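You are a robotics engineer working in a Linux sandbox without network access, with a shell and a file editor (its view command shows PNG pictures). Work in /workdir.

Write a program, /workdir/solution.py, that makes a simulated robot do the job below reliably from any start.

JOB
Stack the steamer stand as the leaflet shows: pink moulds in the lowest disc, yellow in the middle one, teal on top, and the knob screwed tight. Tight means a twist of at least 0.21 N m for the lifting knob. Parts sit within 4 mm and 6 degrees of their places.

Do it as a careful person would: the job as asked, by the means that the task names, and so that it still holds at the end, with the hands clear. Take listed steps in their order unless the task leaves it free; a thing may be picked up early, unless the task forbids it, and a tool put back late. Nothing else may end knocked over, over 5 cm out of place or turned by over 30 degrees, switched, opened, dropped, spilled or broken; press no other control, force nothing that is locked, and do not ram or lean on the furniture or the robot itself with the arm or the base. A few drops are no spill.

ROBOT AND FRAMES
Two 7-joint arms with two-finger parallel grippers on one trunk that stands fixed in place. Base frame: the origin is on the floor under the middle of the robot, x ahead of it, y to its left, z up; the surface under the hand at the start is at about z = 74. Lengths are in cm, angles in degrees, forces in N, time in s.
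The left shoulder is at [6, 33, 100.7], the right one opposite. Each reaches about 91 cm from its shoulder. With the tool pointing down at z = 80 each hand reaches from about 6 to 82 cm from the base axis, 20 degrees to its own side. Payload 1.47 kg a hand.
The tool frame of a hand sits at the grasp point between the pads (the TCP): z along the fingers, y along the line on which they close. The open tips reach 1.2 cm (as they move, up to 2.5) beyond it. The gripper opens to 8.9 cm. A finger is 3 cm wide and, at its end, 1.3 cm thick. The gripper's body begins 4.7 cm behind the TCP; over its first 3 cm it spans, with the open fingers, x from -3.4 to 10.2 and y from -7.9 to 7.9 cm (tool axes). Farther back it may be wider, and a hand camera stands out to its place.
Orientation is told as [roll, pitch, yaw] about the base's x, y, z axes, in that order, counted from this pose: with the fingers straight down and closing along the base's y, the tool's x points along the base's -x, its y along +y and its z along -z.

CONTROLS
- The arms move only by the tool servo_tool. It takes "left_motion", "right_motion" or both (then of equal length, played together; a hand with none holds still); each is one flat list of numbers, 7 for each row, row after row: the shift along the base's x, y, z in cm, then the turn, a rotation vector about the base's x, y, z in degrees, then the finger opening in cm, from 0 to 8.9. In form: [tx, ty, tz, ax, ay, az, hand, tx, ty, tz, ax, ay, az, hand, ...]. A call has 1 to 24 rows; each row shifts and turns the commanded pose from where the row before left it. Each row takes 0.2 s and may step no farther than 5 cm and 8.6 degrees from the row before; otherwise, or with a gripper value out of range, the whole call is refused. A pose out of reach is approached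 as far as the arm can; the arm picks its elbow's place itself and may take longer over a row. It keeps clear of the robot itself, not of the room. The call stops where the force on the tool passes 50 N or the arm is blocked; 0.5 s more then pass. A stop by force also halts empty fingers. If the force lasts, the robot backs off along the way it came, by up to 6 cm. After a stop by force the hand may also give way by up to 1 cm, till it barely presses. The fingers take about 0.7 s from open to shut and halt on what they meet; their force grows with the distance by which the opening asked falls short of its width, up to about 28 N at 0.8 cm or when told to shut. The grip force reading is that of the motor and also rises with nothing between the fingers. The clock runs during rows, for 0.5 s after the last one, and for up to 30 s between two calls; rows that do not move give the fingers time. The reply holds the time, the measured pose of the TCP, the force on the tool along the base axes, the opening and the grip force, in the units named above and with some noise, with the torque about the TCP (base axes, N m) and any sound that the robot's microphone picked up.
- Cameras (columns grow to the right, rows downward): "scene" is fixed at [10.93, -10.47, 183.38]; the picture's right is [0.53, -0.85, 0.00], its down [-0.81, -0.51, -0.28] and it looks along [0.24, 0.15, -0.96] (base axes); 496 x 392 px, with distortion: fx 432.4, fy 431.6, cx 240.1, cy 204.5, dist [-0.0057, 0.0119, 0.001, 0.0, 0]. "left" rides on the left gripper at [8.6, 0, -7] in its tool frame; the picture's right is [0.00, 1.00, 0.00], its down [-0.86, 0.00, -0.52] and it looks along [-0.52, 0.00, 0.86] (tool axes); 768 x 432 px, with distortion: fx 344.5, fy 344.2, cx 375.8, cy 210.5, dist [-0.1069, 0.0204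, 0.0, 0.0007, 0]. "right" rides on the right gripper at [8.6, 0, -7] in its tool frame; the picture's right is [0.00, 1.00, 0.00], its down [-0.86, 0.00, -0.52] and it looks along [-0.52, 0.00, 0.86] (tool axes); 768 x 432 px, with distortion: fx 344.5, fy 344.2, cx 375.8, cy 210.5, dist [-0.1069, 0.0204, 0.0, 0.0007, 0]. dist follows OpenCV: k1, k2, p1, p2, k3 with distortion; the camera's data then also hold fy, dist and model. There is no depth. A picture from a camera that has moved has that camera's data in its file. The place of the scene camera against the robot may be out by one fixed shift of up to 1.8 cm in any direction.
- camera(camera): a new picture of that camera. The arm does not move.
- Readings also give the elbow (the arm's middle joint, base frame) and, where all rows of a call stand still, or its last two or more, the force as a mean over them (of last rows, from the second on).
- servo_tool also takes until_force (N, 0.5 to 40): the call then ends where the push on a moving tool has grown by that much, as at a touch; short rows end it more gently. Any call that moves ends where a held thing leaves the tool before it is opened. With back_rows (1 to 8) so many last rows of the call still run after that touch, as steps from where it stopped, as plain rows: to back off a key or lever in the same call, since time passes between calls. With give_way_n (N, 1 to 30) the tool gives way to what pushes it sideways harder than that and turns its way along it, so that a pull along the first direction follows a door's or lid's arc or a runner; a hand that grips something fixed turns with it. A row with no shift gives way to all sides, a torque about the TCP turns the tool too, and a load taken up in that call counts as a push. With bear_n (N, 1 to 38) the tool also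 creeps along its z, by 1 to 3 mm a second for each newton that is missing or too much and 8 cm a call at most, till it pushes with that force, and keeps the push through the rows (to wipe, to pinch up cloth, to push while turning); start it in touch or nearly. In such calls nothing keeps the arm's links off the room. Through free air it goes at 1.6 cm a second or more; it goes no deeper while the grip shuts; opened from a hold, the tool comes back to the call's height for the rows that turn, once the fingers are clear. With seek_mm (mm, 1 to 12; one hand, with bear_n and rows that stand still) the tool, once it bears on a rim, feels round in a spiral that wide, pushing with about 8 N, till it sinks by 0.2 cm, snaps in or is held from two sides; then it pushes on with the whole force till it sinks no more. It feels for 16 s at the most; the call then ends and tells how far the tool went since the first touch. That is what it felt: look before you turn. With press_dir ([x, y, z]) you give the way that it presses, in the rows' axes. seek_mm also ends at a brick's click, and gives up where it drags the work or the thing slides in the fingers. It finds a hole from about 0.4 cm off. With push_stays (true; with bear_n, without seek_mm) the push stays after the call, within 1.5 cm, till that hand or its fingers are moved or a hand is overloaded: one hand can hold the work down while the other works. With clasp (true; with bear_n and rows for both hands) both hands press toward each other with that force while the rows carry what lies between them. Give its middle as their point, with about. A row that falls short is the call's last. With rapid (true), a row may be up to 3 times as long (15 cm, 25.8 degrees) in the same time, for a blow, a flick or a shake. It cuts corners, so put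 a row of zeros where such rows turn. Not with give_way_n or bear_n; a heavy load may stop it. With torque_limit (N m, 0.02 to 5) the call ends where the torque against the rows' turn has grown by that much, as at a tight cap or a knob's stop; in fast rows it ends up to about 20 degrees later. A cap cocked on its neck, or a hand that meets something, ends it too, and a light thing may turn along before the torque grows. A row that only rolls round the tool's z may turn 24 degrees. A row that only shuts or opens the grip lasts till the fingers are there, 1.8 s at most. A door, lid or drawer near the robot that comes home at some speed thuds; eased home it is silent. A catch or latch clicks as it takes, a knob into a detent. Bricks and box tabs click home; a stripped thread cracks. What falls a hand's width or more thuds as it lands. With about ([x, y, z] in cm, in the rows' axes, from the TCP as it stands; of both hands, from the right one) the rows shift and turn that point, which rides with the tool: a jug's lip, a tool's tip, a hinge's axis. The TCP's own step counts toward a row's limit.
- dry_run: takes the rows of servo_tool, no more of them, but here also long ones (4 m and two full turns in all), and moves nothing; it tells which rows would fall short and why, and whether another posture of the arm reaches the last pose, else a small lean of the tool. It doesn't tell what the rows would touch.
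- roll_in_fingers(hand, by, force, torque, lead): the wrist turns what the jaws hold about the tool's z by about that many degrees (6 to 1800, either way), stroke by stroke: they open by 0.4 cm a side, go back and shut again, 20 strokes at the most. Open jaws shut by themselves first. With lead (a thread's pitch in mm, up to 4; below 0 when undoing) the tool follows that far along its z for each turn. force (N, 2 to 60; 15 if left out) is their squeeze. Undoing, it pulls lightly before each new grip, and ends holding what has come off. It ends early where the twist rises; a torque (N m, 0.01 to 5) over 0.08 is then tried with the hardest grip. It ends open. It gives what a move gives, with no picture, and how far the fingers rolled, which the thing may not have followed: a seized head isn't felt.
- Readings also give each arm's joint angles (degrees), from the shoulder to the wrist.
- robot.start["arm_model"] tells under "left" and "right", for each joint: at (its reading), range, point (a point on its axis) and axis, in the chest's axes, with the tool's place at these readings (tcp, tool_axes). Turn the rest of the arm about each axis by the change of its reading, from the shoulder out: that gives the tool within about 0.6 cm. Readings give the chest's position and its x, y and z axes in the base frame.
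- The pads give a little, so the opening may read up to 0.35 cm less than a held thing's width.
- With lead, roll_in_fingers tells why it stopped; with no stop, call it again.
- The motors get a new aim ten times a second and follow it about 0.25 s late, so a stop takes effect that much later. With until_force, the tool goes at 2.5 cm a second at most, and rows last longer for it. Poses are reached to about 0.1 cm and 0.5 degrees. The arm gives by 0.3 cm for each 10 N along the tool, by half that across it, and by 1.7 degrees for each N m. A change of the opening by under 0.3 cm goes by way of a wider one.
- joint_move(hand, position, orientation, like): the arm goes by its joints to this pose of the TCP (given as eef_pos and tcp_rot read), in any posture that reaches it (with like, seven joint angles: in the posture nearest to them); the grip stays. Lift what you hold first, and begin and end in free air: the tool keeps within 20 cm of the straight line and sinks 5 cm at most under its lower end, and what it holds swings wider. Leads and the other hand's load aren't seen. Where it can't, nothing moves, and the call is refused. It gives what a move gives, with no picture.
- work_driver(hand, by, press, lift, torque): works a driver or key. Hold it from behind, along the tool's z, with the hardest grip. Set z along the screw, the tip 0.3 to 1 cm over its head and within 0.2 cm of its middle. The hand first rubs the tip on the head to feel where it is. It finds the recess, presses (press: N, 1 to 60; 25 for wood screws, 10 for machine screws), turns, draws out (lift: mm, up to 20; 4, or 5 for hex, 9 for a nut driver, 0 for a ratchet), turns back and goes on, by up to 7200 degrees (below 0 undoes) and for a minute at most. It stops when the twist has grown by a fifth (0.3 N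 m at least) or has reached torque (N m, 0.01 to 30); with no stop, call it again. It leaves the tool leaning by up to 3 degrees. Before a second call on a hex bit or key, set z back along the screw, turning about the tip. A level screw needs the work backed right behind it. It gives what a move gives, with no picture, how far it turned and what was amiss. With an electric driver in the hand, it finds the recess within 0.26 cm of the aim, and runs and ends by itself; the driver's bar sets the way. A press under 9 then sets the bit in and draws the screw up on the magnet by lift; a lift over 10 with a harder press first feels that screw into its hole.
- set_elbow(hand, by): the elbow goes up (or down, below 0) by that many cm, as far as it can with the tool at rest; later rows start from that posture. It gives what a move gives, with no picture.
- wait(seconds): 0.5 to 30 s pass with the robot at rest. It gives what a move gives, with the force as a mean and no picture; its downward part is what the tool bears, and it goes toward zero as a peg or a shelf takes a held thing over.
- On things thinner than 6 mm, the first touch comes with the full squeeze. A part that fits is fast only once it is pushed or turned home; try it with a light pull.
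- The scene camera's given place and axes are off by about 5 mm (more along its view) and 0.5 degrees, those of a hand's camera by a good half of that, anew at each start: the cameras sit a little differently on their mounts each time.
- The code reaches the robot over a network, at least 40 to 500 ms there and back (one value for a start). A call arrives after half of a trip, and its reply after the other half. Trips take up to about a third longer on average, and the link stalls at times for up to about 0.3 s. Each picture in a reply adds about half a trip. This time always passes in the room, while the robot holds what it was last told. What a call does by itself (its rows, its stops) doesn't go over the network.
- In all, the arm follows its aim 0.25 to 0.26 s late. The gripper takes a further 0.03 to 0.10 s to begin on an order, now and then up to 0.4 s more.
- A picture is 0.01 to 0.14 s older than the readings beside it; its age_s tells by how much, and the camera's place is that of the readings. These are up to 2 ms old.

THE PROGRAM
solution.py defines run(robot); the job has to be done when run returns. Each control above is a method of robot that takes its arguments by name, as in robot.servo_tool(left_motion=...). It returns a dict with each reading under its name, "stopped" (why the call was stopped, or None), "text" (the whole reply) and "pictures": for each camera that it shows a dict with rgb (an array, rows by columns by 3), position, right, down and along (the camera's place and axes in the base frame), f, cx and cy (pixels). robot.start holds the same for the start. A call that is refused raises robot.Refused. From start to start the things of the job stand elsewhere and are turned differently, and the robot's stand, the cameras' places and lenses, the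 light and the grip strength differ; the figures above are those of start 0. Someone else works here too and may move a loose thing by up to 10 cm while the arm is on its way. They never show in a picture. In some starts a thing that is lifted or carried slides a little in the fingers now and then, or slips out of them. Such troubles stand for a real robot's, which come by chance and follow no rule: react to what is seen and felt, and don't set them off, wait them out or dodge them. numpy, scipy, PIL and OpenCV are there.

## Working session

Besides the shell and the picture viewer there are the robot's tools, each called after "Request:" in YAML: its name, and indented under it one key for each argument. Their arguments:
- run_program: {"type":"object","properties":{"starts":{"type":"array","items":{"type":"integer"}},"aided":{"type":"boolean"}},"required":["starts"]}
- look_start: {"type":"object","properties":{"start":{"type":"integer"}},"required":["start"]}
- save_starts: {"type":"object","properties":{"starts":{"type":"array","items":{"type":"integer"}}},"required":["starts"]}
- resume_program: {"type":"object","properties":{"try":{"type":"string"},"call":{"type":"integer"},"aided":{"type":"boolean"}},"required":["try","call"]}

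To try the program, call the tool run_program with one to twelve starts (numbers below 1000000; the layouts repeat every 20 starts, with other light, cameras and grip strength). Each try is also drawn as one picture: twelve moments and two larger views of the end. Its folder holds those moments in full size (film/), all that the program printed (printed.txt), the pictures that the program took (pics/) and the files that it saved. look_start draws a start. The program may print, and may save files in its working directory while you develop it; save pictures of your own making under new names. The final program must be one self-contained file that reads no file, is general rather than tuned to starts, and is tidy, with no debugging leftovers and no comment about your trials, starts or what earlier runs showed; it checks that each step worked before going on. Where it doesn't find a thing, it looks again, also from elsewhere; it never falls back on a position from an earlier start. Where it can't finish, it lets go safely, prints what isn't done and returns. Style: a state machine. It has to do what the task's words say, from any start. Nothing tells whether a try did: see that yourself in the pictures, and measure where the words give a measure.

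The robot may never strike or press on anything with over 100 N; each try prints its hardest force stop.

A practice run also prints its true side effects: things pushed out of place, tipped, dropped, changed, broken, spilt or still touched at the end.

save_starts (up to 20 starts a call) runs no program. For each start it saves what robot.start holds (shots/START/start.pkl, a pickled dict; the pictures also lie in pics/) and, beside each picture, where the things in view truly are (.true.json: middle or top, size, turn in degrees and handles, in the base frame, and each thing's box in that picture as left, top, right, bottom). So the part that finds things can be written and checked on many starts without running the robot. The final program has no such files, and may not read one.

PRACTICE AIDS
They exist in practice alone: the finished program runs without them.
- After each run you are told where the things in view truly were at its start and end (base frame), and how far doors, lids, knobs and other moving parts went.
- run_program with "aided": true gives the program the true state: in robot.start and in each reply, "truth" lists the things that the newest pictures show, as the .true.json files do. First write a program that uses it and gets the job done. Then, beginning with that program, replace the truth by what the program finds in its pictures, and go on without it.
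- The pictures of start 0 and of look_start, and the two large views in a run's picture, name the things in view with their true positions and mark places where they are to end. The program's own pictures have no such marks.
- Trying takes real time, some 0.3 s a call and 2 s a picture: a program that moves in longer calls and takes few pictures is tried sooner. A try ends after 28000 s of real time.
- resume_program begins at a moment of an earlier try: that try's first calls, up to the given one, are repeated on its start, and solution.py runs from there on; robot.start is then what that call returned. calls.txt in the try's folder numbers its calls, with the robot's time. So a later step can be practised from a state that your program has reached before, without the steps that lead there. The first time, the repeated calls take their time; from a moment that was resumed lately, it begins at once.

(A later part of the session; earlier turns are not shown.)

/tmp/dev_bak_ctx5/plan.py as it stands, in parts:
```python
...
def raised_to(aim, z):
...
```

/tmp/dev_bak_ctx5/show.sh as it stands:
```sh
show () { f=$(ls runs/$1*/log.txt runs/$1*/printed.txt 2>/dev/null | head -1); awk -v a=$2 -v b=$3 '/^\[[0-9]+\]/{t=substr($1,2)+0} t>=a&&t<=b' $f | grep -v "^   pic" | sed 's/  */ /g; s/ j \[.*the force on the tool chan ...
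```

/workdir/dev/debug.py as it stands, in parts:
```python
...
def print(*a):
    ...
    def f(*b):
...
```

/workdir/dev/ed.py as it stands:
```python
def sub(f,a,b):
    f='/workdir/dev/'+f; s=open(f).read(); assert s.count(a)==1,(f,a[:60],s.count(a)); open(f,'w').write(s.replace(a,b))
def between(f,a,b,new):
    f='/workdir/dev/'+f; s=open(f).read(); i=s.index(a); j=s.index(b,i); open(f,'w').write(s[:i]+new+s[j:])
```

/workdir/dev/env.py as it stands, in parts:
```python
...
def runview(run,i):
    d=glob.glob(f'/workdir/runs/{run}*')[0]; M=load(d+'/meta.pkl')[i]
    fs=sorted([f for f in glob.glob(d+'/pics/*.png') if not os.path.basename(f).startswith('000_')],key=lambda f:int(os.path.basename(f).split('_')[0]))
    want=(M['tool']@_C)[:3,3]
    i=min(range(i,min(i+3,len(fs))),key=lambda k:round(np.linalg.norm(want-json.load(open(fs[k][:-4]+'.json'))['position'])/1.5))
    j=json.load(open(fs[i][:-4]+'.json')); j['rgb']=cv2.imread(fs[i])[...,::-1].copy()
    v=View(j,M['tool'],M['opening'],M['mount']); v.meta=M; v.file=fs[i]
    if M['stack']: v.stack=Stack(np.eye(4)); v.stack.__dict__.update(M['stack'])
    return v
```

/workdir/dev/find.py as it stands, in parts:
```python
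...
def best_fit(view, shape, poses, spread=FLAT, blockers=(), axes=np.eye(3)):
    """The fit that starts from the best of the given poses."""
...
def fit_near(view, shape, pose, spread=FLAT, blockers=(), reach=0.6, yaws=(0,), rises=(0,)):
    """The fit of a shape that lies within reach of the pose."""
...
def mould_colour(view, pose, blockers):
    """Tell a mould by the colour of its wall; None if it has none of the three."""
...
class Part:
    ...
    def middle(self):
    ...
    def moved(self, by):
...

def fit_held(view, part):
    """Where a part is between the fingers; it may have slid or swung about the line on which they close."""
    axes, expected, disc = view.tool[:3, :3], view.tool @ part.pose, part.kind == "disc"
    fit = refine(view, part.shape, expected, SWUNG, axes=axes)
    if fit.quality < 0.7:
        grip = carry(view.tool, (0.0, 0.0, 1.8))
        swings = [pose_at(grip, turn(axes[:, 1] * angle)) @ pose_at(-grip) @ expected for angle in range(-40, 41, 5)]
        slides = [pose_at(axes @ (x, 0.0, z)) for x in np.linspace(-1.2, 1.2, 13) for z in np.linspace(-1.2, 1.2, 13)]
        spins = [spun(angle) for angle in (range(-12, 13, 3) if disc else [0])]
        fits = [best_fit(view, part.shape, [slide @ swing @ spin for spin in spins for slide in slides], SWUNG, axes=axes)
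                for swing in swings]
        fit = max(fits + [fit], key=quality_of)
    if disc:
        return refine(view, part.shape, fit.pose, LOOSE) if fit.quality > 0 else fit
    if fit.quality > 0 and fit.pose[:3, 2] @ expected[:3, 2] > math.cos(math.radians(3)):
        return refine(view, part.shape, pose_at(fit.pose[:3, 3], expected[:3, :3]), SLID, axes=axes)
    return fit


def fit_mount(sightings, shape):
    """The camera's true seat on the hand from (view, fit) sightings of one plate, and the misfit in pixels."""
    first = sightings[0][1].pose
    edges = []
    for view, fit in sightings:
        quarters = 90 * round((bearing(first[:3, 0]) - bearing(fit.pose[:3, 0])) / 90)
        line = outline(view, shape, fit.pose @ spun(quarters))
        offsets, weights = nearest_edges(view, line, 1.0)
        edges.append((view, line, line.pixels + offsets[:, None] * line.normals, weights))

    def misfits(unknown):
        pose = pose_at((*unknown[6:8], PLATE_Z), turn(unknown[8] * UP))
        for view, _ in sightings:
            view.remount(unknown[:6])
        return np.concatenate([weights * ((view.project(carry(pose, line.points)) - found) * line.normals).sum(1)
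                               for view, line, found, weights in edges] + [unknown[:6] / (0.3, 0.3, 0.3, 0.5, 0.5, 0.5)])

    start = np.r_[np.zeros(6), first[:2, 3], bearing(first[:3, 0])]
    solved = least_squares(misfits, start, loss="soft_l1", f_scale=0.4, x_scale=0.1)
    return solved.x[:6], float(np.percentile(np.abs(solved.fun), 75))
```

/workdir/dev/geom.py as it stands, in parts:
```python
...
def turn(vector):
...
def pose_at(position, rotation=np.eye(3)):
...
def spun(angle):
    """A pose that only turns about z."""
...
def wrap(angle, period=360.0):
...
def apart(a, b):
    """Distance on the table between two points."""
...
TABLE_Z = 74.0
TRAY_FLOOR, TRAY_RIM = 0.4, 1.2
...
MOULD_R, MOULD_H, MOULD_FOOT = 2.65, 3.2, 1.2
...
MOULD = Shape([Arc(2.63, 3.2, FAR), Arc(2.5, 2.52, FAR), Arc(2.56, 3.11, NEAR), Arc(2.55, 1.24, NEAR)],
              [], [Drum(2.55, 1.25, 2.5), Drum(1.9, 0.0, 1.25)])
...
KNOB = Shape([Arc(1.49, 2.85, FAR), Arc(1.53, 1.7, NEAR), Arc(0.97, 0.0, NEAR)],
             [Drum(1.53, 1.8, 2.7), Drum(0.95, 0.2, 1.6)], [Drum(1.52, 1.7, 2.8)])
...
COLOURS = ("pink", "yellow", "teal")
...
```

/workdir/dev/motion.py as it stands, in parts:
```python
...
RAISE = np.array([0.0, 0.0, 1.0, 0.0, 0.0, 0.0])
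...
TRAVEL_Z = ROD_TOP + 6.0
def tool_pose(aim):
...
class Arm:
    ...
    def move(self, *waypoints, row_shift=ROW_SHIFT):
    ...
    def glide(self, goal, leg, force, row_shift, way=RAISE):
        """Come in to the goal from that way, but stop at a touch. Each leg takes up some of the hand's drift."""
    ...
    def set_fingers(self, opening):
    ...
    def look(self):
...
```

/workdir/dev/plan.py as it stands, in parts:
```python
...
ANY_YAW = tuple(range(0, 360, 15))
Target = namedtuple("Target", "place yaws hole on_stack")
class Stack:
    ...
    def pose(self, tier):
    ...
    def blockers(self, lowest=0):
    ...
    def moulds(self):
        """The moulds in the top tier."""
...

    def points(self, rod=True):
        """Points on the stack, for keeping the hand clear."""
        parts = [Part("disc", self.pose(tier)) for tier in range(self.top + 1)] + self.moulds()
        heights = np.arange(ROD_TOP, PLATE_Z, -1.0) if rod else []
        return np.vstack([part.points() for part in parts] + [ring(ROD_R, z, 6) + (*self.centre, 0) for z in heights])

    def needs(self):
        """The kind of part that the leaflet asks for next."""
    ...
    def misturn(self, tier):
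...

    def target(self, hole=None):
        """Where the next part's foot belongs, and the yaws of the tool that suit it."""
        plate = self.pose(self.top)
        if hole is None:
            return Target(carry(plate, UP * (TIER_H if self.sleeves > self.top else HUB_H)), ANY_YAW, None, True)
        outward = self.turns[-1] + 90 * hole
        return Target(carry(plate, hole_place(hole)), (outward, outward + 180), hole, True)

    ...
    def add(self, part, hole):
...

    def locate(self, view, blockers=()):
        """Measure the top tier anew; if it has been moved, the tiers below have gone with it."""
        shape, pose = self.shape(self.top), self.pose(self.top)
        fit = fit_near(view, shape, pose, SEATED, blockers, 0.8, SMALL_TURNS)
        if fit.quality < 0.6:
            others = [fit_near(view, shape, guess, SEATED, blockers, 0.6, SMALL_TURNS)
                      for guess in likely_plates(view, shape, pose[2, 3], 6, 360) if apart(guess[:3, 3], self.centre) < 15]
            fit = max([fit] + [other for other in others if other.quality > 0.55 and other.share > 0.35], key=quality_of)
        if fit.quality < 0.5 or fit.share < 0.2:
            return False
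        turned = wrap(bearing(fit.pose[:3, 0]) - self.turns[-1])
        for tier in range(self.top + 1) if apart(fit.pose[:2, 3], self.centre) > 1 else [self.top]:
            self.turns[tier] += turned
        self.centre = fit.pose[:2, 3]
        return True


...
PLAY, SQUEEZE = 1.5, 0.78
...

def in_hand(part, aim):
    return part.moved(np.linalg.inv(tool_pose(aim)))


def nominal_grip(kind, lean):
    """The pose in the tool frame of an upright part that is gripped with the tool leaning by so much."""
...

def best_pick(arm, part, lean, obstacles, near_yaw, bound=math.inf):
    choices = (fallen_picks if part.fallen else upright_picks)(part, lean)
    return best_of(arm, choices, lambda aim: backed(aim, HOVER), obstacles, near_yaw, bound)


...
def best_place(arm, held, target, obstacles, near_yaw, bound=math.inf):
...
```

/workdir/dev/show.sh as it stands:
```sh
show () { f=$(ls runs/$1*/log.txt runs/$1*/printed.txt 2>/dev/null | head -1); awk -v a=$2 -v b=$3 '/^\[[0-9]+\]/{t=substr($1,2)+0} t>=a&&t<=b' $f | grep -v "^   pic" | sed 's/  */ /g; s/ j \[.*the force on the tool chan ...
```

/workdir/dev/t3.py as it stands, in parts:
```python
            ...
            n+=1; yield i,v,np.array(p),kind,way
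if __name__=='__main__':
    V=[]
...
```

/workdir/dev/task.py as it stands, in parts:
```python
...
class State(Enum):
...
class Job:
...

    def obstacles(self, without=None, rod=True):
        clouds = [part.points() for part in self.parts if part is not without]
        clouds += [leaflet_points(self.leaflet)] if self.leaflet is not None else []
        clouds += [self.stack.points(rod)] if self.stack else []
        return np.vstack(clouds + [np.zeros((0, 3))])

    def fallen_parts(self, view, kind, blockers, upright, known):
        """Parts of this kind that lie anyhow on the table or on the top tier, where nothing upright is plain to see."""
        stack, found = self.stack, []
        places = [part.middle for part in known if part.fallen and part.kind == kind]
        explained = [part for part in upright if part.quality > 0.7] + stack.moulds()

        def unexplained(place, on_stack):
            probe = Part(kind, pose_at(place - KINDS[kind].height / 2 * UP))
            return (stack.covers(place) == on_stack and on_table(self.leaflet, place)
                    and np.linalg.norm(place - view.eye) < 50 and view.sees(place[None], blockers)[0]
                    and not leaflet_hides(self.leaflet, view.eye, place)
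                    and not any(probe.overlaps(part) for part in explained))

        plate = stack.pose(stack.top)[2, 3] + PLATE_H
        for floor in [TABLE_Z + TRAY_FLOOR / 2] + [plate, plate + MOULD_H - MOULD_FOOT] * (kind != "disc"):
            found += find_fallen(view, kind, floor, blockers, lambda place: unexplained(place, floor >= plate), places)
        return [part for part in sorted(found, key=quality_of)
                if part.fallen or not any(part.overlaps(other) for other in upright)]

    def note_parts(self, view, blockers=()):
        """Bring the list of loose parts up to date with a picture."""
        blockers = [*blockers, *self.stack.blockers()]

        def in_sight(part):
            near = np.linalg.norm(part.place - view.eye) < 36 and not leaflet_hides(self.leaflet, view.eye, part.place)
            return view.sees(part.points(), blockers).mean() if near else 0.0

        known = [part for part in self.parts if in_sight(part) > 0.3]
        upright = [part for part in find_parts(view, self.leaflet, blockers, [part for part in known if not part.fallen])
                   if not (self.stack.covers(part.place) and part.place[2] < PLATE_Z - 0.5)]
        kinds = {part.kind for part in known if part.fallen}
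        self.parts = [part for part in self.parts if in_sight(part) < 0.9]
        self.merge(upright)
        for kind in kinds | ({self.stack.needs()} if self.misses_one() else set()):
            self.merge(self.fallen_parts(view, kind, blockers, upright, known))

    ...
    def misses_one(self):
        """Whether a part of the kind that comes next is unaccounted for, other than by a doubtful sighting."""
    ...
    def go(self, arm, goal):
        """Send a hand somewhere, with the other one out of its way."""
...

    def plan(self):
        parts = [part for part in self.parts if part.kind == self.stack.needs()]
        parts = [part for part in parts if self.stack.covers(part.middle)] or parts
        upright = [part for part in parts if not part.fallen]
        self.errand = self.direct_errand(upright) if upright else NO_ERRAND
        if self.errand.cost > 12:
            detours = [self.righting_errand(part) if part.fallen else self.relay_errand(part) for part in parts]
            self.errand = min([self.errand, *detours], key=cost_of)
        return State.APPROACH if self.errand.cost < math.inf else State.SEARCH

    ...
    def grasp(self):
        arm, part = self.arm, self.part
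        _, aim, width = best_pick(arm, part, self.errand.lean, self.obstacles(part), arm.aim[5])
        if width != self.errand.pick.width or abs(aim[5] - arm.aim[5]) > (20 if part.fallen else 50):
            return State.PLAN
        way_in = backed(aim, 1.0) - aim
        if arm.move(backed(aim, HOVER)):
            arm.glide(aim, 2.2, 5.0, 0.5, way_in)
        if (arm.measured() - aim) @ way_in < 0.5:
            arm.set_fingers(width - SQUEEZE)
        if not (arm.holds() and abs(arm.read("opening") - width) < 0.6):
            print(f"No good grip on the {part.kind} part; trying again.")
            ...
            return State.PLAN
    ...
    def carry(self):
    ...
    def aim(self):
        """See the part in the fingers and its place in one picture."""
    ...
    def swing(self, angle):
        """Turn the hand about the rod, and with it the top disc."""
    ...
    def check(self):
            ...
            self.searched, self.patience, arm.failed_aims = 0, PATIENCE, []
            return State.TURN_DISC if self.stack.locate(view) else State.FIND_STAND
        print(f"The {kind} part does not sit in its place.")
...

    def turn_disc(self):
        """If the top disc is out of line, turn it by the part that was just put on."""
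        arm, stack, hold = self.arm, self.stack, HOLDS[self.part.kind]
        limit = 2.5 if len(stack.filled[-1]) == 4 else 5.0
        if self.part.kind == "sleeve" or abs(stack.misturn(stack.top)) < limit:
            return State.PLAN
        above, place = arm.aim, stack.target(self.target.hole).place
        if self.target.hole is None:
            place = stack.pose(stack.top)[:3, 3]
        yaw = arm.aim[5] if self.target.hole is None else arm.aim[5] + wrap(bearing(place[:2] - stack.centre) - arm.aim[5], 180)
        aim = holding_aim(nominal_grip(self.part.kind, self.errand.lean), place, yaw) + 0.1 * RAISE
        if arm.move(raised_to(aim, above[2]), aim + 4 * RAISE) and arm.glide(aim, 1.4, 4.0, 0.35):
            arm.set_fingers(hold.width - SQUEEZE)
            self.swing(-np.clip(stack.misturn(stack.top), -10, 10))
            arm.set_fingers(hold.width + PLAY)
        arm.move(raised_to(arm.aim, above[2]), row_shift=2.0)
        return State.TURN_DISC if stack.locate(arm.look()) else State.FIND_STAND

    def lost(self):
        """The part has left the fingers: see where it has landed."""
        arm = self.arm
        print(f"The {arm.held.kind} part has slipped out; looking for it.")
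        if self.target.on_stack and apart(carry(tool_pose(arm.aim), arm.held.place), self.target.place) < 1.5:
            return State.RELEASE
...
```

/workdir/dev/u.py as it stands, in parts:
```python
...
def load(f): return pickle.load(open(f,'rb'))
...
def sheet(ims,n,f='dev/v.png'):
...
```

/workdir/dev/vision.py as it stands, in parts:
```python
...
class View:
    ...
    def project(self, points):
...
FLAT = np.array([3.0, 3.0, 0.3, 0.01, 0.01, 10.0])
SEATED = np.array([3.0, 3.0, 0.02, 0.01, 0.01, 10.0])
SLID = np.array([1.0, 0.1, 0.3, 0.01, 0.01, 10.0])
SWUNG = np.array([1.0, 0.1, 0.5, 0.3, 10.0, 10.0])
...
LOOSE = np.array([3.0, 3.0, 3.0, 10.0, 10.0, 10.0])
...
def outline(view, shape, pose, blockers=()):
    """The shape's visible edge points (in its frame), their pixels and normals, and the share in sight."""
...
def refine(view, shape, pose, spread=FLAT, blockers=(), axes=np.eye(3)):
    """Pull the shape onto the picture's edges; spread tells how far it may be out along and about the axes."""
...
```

```bash
cd /workdir/dev; cat > t13.py <<'EOF'
from env import *
def held_views(kind,runs):
    for d in sorted(sum([glob.glob(f'/workdir/runs/{r}*') for r in runs],[])):
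        run=os.path.basename(d); M=load(d+'/meta.pkl'); first=None
        for i,m in enumerate(M):
            if not m or not m['held'] or m['held'][0]!=kind: first=None; continue
            if first is None: first=m['held'][1]
            yield run,i,first,m['held'][1]
if __name__=='__main__':
    ims=[]
    for run,i,first,last in held_views('knob',['026_start57','026_start61','026_start53','026_start54','026_start55','026_start59']):
        v=runview(run,i); p=v.tool@first; c=v.project(carry(v.tool,(0,0,2.2))); k=1.7
        im=cv2.warpAffine(v.rgb[...,::-1].copy(),np.array([[k,0,100-k*c[0]],[0,k,100-k*c[1]]]),(200,200),flags=cv2.INTER_CUBIC); im=(255*(im/255.)**.55).astype(np.uint8)
        for q in outline(v,KNOB,p).pixels[::2]: cv2.circle(im,tuple((((q-c)*k+100)*8).round().astype(int)),7,(255,0,0),-1,shift=3)
        im=np.ascontiguousarray(im[::-1,::-1]); cv2.putText(im,f'{run[-2:]} {i} t{v.meta["time"]:.0f}',(2,12),0,.45,(0,255,0),1); ims.append(im)
    sheet(ims,7,'v.png'); print(len(ims))
EOF
python3 t13.py
```

```text
34
```

View /workdir/dev/v.png

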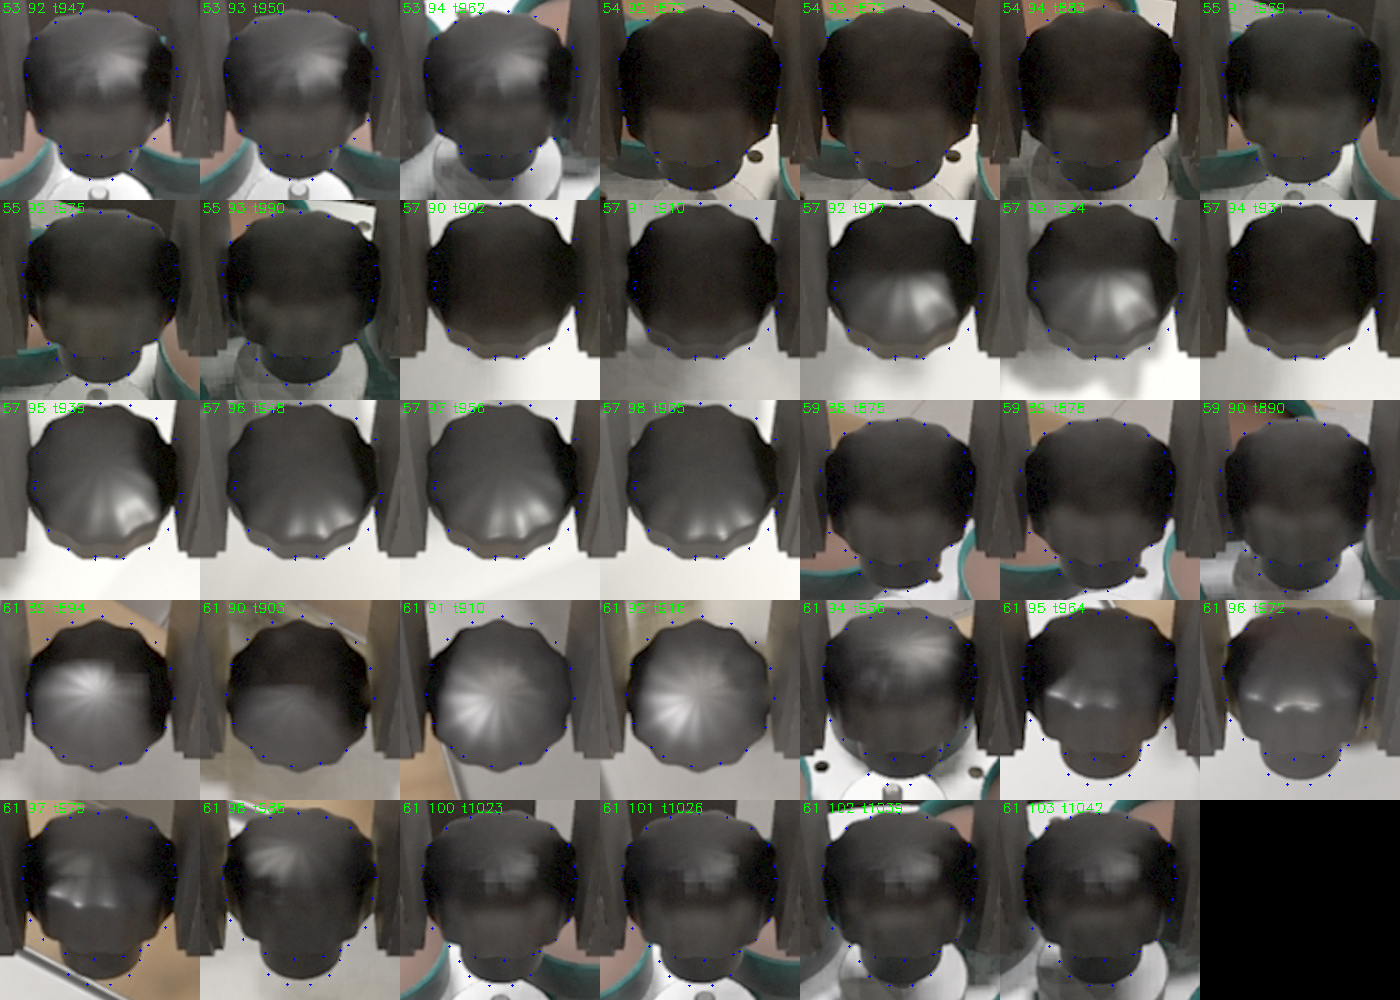

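```bash
cd /workdir/dev; cat > t14.py <<'EOF'
from env import *
from t13 import held_views
def both(view,part):
    axes, expected = view.tool[:3, :3], view.tool @ part.pose
    slides = [pose_at(axes @ (x, 0.0, z)) for x in np.linspace(-1.2, 1.2, 13) for z in np.linspace(-1.2, 1.2, 13)]
    slid=refine(view,part.shape,expected,SLID,axes=axes)
    if slid.quality<0.7: slid=max(slid,best_fit(view,part.shape,[s@expected for s in slides],np.array([1,.1,.5,.01,.01,10]),axes=axes),key=quality_of)
    sw=refine(view,part.shape,slid.pose,SWUNG,axes=axes)
    if sw.quality<0.7:
        grip = carry(view.tool, (0.0, 0.0, 1.8))
        sw=max([sw]+[best_fit(view,part.shape,[s@pose_at(grip, turn(axes[:, 1] * a)) @ pose_at(-grip) @ expected for s in slides],SWUNG,axes=axes) for a in range(-40,41,5)],key=quality_of)
    return slid,sw
R=[]
for kind in sys.argv[2:]:
    prev=None
    for run,i,first,last in held_views(kind,['016','026']):
        if prev is None or prev is not first and not np.array_equal(prev,first): part=Part(kind,first.copy())
        prev=first; v=runview(run,i); a,b=both(v,part); pa,pb=(np.linalg.inv(v.tool)@f.pose for f in (a,b))
        R.append((kind,run,i,a.quality,b.quality,math.degrees(math.asin(pb[0,2])-math.asin(part.pose[0,2])),pa[:3,3]-part.pose[:3,3],pa,pb))
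        if a.quality>.45: part.pose=pa
pickle.dump(R,open(f'/tmp/H{sys.argv[1]}.pkl','wb'))
EOF
(timeout 570 python3 t14.py 0 knob sleeve teal & timeout 570 python3 t14.py 1 pink yellow; wait); python3 -c "
from env import *
R=load('/tmp/H0.pkl')+load('/tmp/H1.pkl')
for k in ('knob','sleeve','pink','yellow','teal'):
    A=[r for r in R if r[0]==k]; print(k,len(A),'q',np.percentile([r[3] for r in A],[0,5,50]),'gain',np.percentile([r[4]-r[3] for r in A],[50,90,97,100]))
    for r in A:
        if r[4]-r[3]>.07 and abs(r[5])>3 or r[3]<.52: print('   ',r[1][4:],r[2],'%.2f %.2f sw %.0f'%r[3:6],r[6])
"
```

```text
knob 41 q [0.55 0.58 0.7 ] gain [0.01 0.11 0.12 0.14]
    start57 91 0.55 0.69 sw 14 [-0.03  0.    0.03]
    start57 92 0.58 0.69 sw 14 [ 0.04  0.   -0.03]
    start57 93 0.60 0.70 sw 12 [-0.01  0.   -0.  ]
    start57 94 0.57 0.67 sw 15 [-0.01  0.    0.01]
    start57 95 0.58 0.70 sw 14 [ 0.02 -0.01 -0.02]
    start57 97 0.59 0.70 sw 14 [-0.   -0.01  0.  ]
    start57 98 0.63 0.73 sw 14 [-0.  0.  0.]
sleeve 78 q [0.48 0.57 0.66] gain [0.05 0.1  0.12 0.24]
    start54 68 0.48 0.59 sw 2 [ 0.02 -0.01 -0.03]
    start57 65 0.51 0.53 sw -1 [ 0.02 -0.01 -0.01]
    start61 35 0.56 0.70 sw 3 [ 0.    0.   -0.04]
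pink 108 q [0.45 0.57 0.71] gain [0.03 0.09 0.2  0.27]
    start50 14 0.50 0.76 sw 2 [ 0.11 -0.06 -0.93]
    start54 18 0.45 0.71 sw 2 [ 0.27 -0.08  0.73]
    start54 19 0.51 0.71 sw 2 [ 0.24 -0.09  0.76]
    start57 26 0.59 0.69 sw -3 [-0.29  0.03  0.09]
yellow 86 q [0.56 0.7  0.8 ] gain [0.   0.02 0.04 0.26]
    start54 60 0.68 0.85 sw -4 [-0.2   0.05  1.22]
teal 72 q [0.68 0.73 0.81] gain [0.01 0.03 0.04 0.06]
```

```bash
cd /workdir/dev; python3 - <<'EOF'
from ed import *
between('find.py','def fit_held(','def fit_mount(','''def fit_held(view, part):
    """Where a part is between the fingers. It may have slid, or swung about the line on which they close."""
    axes, expected, shape = view.tool[:3, :3], view.tool @ part.pose, part.shape
    grip, steps = carry(view.tool, (0.0, 0.0, 1.8)), np.linspace(-1.4, 1.4, 15)
    spins = range(-12, 13, 3) if part.kind == "disc" else [0]

    def search(angle, spread):
        swung = pose_at(grip, turn(axes[:, 1] * angle)) @ pose_at(-grip) @ expected
        poses = [pose_at(axes @ (x, 0.0, z)) @ swung @ spun(spin) for spin in spins for x in steps for z in steps]
        return best_fit(view, shape, poses, spread, axes=axes)

    slid = refine(view, shape, expected, SLID, axes=axes)
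    if slid.quality < 0.7:
        slid = max(slid, search(0, SLID), key=quality_of)
    swung = refine(view, shape, slid.pose, SWUNG, axes=axes)
    if swung.quality < 0.6:
        swung = max([swung] + [search(angle, SWUNG) for angle in range(-40, 41, 5)], key=quality_of)
    if part.kind == "disc":
        return refine(view, shape, swung.pose, LOOSE)
    return swung if swung.quality > slid.quality + 0.18 else slid


''')
sub('vision.py','SLID = np.array([1.0, 0.1, 0.3,','SLID = np.array([1.0, 0.1, 0.4,')
sub('plan.py','''def in_hand(part, aim):
    return part.moved(np.linalg.inv(tool_pose(aim)))
''','''def in_hand(part, aim):
    """The part in the tool's frame, once the fingers have closed on it and drawn it to their middle."""
    held = part.moved(np.linalg.inv(tool_pose(aim)))
    return held.moved(pose_at((0.0, -held.middle[1], 0.0)))
''')
sub('task.py','''        for floor in [TABLE_Z + TRAY_FLOOR / 2] + [plate, plate + MOULD_H - MOULD_FOOT] * (kind != "disc"):
''','''        floors = [TABLE_Z + TRAY_FLOOR / 2] + [plate, plate + MOULD_H - MOULD_FOOT] * (kind != "disc")
        for floor in (floor for floor in floors if floor < view.eye[2] - 7):
''')
EOF
cd ..; source dev/show.sh; show 026_start56 796 1000 200 | grep -v "^ stack\|^ glide\|PLAN\|RELEASE\|SEAT\|AIM\|CHECK\|TURN\|held\| left \[\|^ part"; show 026_start58 585 1000 200; cd dev; cat > t15.py <<'EOF'
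from env import *
ims=[]
for run,k in (('026_start56',(-3,-2,-1)),('026_start58',(-2,-1))):
    M=load(f'/workdir/runs/{run}/meta.pkl')
    for i in k: v=runview(run,len(M)+i); ims.append(cv2.resize(v.rgb[::-1,::-1,::-1],None,fx=.6,fy=.6,interpolation=cv2.INTER_AREA))
sheet(ims,3,'v.png')
EOF
python3 t15.py
```

```text
[796] CARRY
 travel failed right [ 55.91 -17.16 93.89 0. -0.1 -163.2 ] [ 56.08 1.44 93.9 0.4 0.2 -158.49]
[798] CARRY
[798] LOST
The teal part has slipped out; looking for it.
 fallen teal [ 56.72 -14.02 75.74] axis [-0.11 0.02 -0.99] q0.61
 errand right teal [ 41.81 -16.29 74.27] lean 0 cost 1.3 hole 2 [56.07 1.42 84.3 ] w 10 cpu 1.7
 fallen teal [ 56.72 -14.02 75.74] axis [-0.11 0.02 -0.99] q0.61
[801] APPROACH
 fallen teal [ 56.72 -14.02 75.74] axis [-0.11 0.02 -0.99] q0.61
[813] GRASP
[827] CARRY
Placed: teal.
 errand left teal [53.02 19.18 74.1 ] lean 10 cost 1.9 hole 0 [65.55 5.17 84.3 ] w 32 cpu 0.8
 fallen teal [ 56.72 -14.02 75.74] axis [-0.11 0.02 -0.99] q0.61
[847] APPROACH
 fallen teal [ 56.72 -14.02 75.74] axis [-0.11 0.02 -0.99] q0.61
[856] GRASP
[870] CARRY
Placed: teal.
 errand left teal [43.08 36.78 74.23] lean 0 cost 1.6 hole 1 [58.93 8.1 84.3 ] w -81 cpu 0.1
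 fallen teal [ 56.72 -14.02 75.74] axis [-0.11 0.02 -0.99] q0.61
[892] APPROACH
 fallen teal [ 56.72 -14.02 75.74] axis [-0.11 0.02 -0.99] q0.61
[898] GRASP
[914] CARRY
Placed: teal.
 errand left teal [ 56.9 -14.05 77.32] lean 40 cost 42.4 hole None [51.45 45.24 74.32] w 33 cpu 5.5
 fallen teal [ 56.72 -14.02 75.74] axis [-0.11 0.02 -0.99] q0.61
[938] APPROACH
 fallen teal [ 56.37 -13.91 75.87] axis [-0.03 -0.01 -1. ] q0.78
[952] GRASP
 errand right teal [ 56.42 -13.9 77.47] lean -30 cost 42.4 hole None [ 43.31 -24.43 74.38] w 53 cpu 6.8
 fallen teal [ 56.37 -13.91 75.87] axis [-0.03 -0.01 -1. ] q0.78
[952] APPROACH
[586] CARRY
 ! left [ 46.17 25.64 98.8 0.3 -0.5 147.4 ] -> [ 53.17 8.72 93.9 -0. -0.1 143.85] F [-1.4 -2.4 -1.5] o 4.52 j [ 19. -12. -8. 126. -2. 66. -21.] heard: thud | stopped in row 12 (left hand): the held th
 travel failed left [ 46.17 25.64 98.8 0.3 -0.5 147.4 ] [ 53.17 8.72 93.9 -0. -0.1 143.85]
[589] CARRY
[589] LOST
The yellow part has slipped out; looking for it.
 fallen yellow [36.91 19.63 75.75] axis [-0. -0.01 -1. ] q0.80
[590] PLAN
 errand right yellow [36.91 19.64 77.35] lean -30 cost 42.9 hole None [63.26 3.2 74.2 ] w -89 cpu 5.4
 fallen yellow [36.91 19.63 75.75] axis [-0. -0.01 -1. ] q0.80
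[590] APPROACH
 elbow right [ -1.91 -6.65 111.57] -> [ 9.46 -9.74 119.16] [ 85. 42. -15. 84. -21. 63. -66.]
```

View /workdir/dev/v.png

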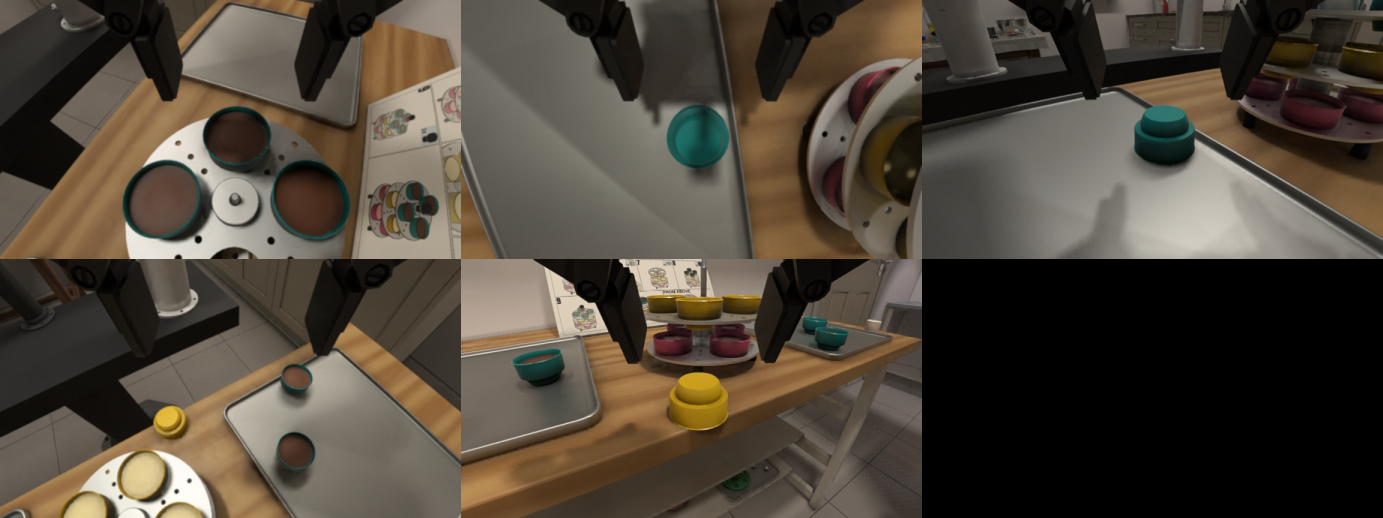

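```bash
cd /workdir; source dev/show.sh; f() { show $1 $2 $3 200 | grep -v "^ stack\|PLAN\|RELEASE"; echo; }; f 026_start54 334 372; f 026_start58 455 490 | head -14; f 026_start59 270 305 | head -14; f 026_start59 700 722
```

```text
[334] CARRY
[334] LOST
The disc part has slipped out; looking for it.
 errand right disc [ 53.8 -21.45 74.44] lean 0 cost 0.0 hole None [41.72 3.84 80.6 ] w -31 cpu 0.2
[337] APPROACH
[341] GRASP
 glide True [4, -14, 432] [2, -10, 222] [8, -3, 0]
No good grip on the disc part; trying again.
 part disc [ 53.86 -21.5 74.41] tilt 0.0 q 0.89 misturn 0.0 open 4.78 0.1
 errand right disc [ 53.86 -21.5 74.41] lean 0 cost 0.2 hole None [41.72 3.84 80.6 ] w -61 cpu 0.2
[354] APPROACH
The disc part is not as it was seen; looking for it again.
 errand right disc [ 52.4 -24.32 74.41] lean 0 cost 0.0 hole None [41.72 3.84 80.6 ] w -34 cpu 0.2
[359] APPROACH
[367] GRASP
 glide True [0, -17, 429] [1, -10, 219] [2, -4, -6]
 part disc [ 52.43 -24.34 74.43] tilt 0.0 q 0.89 misturn 0.0 open 3.21 19.0

[463] GRASP
 glide True [-51, -63, 419] [-26, -23, 212] [-1, 0, 8]
No good grip on the yellow part; trying again.
 part yellow [ 41.81 -18.52 74.33] tilt 0.0 q 0.78 misturn -0.2 open 6.76 0.0
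 errand right yellow [ 50.59 -28.98 74.43] lean 10 cost 2.6 hole 2 [46.01 7.65 79.7 ] w -55 cpu 1.2
[478] APPROACH
[483] GRASP
 glide True [-39, -70, 422] [-14, -38, 213] [-1, 0, 0]
 part yellow [ 50.56 -28.97 74.39] tilt 0.0 q 0.85 misturn -0.2 open 5.23 27.3

[279] GRASP
 glide True [7, 5, 506] [11, 6, 337] [-4, 3, 165] [-7, 2, 16]
No good grip on the sleeve part; trying again.
 part sleeve [ 55.44 -59.62 74.09] tilt 0.0 q 0.90 misturn 0.0 open 4.79 0.1
 errand right sleeve [ 55.44 -59.62 74.09] lean 0 cost 0.2 hole None [56.85 -9.54 77.6 ] w -88 cpu 0.4
[294] APPROACH
The sleeve part is not as it was seen; looking for it again.
 errand right sleeve [ 63.7 -58.87 74.07] lean 0 cost 0.0 hole None [56.85 -9.54 77.6 ] w -54 cpu 0.3
[298] APPROACH

[700] CARRY
[705] AIM
 held q 0.79 [-0.23 0. 4. ] d [-0.11 0.12 -0.02] swing -0.0
[705] SEAT
 held q 0.82 [-0.23 0. 4. ] d [-0. -0. 0.] swing -0.0
 ! left [ 53.07 -6.73 88.99 0.3 0.1 143.1 ] -> [ 53.02 -6.67 88.39 0.31 0.42 142.74] F [-0.5 0.4 0.5] o 5.25 TOUCH
 glide False [-5, 4, 237] [14, -2, 137] [4, -9, 89] [5, -5, 60]
The teal part did not go into its hole; lifting it and trying again.
 left [ 0.18 -0.11 5.57 -0. -0.09 0.31] F [-0.1 0. -0.8] j [ 49. 31. -12. 80. 7. 70. -1.] w 3
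[716] CARRY
[717] AIM
 held q 0.82 [-0.23 0. 4. ] d [ 0. 0. -0.] swing -0.0
[717] SEAT
 held q 0.84 [-0.23 0. 4. ] d [-0. 0. 0.] swing -0.0
 glide True [-7, 9, 220] [2, 16, 162] [-3, 4, 80] [-10, -7, -12]
 left [-0.1 -0.07 -0.04 0.09 0.11 0.31] F [-0.6 0.6 0.2] j [ 49. 33. -11. 87. 7. 61. -1.] w 3
```

```bash
cd /workdir/dev; python3 - <<'EOF'
from ed import *
sub('plan.py','''def best_pick(arm, part, lean, obstacles, near_yaw, bound=math.inf):
    choices = (fallen_picks if part.fallen else upright_picks)(part, lean)
''','''def best_pick(arm, part, lean, obstacles, near_yaw, bound=math.inf, window=180):
    choices = [choice for choice in (fallen_picks if part.fallen else upright_picks)(part, lean)
               if abs(wrap(choice.aim[5] - near_yaw)) <= window]
''')
sub('task.py','''        _, aim, width = best_pick(arm, part, self.errand.lean, self.obstacles(part), arm.aim[5])
        if width != self.errand.pick.width or abs(aim[5] - arm.aim[5]) > (20 if part.fallen else 50):
            return State.PLAN
''','''        _, aim, width = best_pick(arm, part, self.errand.lean, self.obstacles(part), arm.aim[5],
                                  self.errand.pick.cost + 8, 20 if part.fallen else 50)
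        if width != self.errand.pick.width or abs(aim[5] - arm.aim[5]) > 50:
            arm.failed_aims.append(self.errand.pick.aim)
            return State.PLAN
''')
sub('plan.py','''    def locate(self, view''','''    def note_filled_holes(self, view, blockers):
        """Note the holes of the top tier in which a picture plainly shows a mould that is not yet on record."""
        for hole in set(range(4)) - self.filled[-1]:
            seat = pose_at(self.target(hole).place)
            fit = fit_near(view, MOULD, seat, FLAT, blockers, 0.4)
            if (fit.quality > 0.7 and fit.share > 0.6 and np.linalg.norm((fit.pose - seat)[:3, 3]) < 0.45
                    and mould_colour(view, fit.pose, blockers) == COLOURS[self.top]):
                self.filled[-1].add(hole)

    def locate(self, view''')
between('task.py','    def turn_disc(','    def lost(','''    def turn_disc(self):
        """Bring the top disc into line: turn it by one of its moulds, or by its hub while it has none."""
        stack = self.stack
        kind = COLOURS[stack.top] if stack.filled[-1] else "disc"
        targets = [stack.target(hole) for hole in stack.filled[-1]]
        targets = targets or [Target(stack.pose(stack.top)[:3, 3], ANY_YAW, None, True)]
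        obstacles = np.vstack([self.obstacles(stack=False), stack.points(kind != "disc", moulds=False)])
        choices = [(best_place(arm, Part(kind, nominal_grip(kind, lean)), target, obstacles, arm.aim[5]), arm)
                   for arm in self.arms for target in targets for lean in (0, 20)]
        (_, aim, width), arm = min(choices, key=lambda choice: choice[0].cost + 2 * (choice[1] is not self.arm))
        if aim is None:
            return State.GIVE_UP
        arm.opening = width + PLAY
        if self.go(arm, raised_to(aim, TRAVEL_Z)) and arm.move(aim + 4 * RAISE) and arm.glide(aim, 1.4, 4.0, 0.35):
            arm.set_fingers(width - SQUEEZE)
            self.swing(-np.clip(stack.misturn(stack.top), -15, 15))
            arm.set_fingers(width + PLAY)
        else:
            arm.failed_aims.append(aim)
        arm.move(raised_to(arm.aim, TRAVEL_Z), row_shift=2.0)
        return State.PLAN if stack.locate(arm.look()) else State.FIND_STAND

''')
sub('task.py','return State.TURN_DISC if self.stack.locate(view) else State.FIND_STAND','return State.PLAN if self.stack.locate(view) else State.FIND_STAND')
sub('task.py','''    def plan(self):
''','''    def plan(self):
        if self.stack.out_of_line():
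            return State.TURN_DISC
''')
sub('plan.py','''    def target(self, hole=None):''','''    def out_of_line(self):
        """Whether the top disc has to be turned now; while it is being filled, placing a mould may still set it right."""
        return abs(self.misturn(self.top)) > (3.0 if len(self.filled[-1]) == 4 else 6.0)

    def target(self, hole=None):''')
sub('plan.py','''    def points(self, rod=True):''','''    def points(self, rod=True, moulds=True):''')
sub('plan.py','''for tier in range(self.top + 1)] + self.moulds()
''','''for tier in range(self.top + 1)] + self.moulds() * moulds
''')
sub('task.py','''    def obstacles(self, without=None, rod=True):''','''    def obstacles(self, without=None, rod=True, moulds=True):''')
sub('task.py','[self.stack.points(rod)]','[self.stack.points(rod, moulds)]')
sub('task.py','''        obstacles = np.vstack([self.obstacles(stack=False), stack.points(kind != "disc", moulds=False)])
''','''        obstacles = self.obstacles(rod=kind != "disc", moulds=False)
''')
sub('task.py','''        for kind in kinds | ({self.stack.needs()} if self.misses_one() else set()):
''','''        if self.misses_one():
            self.stack.note_filled_holes(view, blockers)
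        for kind in kinds | ({self.stack.needs()} if self.misses_one() else set()):
''')
EOF
grep -n "def locate" -A16 plan.py | head -5; cat > t16.py <<'EOF'
from env import *
T=[];F=[]
for run in sys.argv[1:]:
    M=load(f'/workdir/runs/{run}/meta.pkl'); final=M[-1]['stack']
    for i,m in enumerate(M):
        if not m or not m['stack'] or m['held'] or not np.any(m['mount']) or apart(m['tool'][:3,3],m['stack']['centre'])>30: continue
        v=runview(run,i); s=v.stack; true=set(s.filled[-1]); nxt=M[min(i+1,len(M)-1)]['stack']['filled'][s.top]
        for hole in range(4):
            s.filled[-1]=true-{hole}; rest=set(s.filled[-1]); bl=s.blockers(); s.filled[-1]={0,1,2,3}-{hole}; s.note_filled_holes(v,bl)
            (T if hole in nxt else F).append((run,i,hole,hole in s.filled[-1]))
print('filled holes seen',sum(t[3] for t in T),len(T),'empty taken for filled',[f[:3] for f in F if f[3]],len(F))
EOF
python3 t16.py 026_start53 026_start55 026_start57 016_start50 & python3 t16.py 026_start54 026_start59 026_start61 016_start52; wait
```

```text
92:    def locate(self, view, blockers=()):
93-        """Measure the top tier anew; if it has been moved, the tiers below have gone with it."""
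94-        shape, pose = self.shape(self.top), self.pose(self.top)
95-        fit = fit_near(view, shape, pose, SEATED, blockers, 0.8, SMALL_TURNS)
96-        if fit.quality < 0.6:
filled holes seen 159 289 empty taken for filled [] 123
filled holes seen 169 280 empty taken for filled [] 128
```

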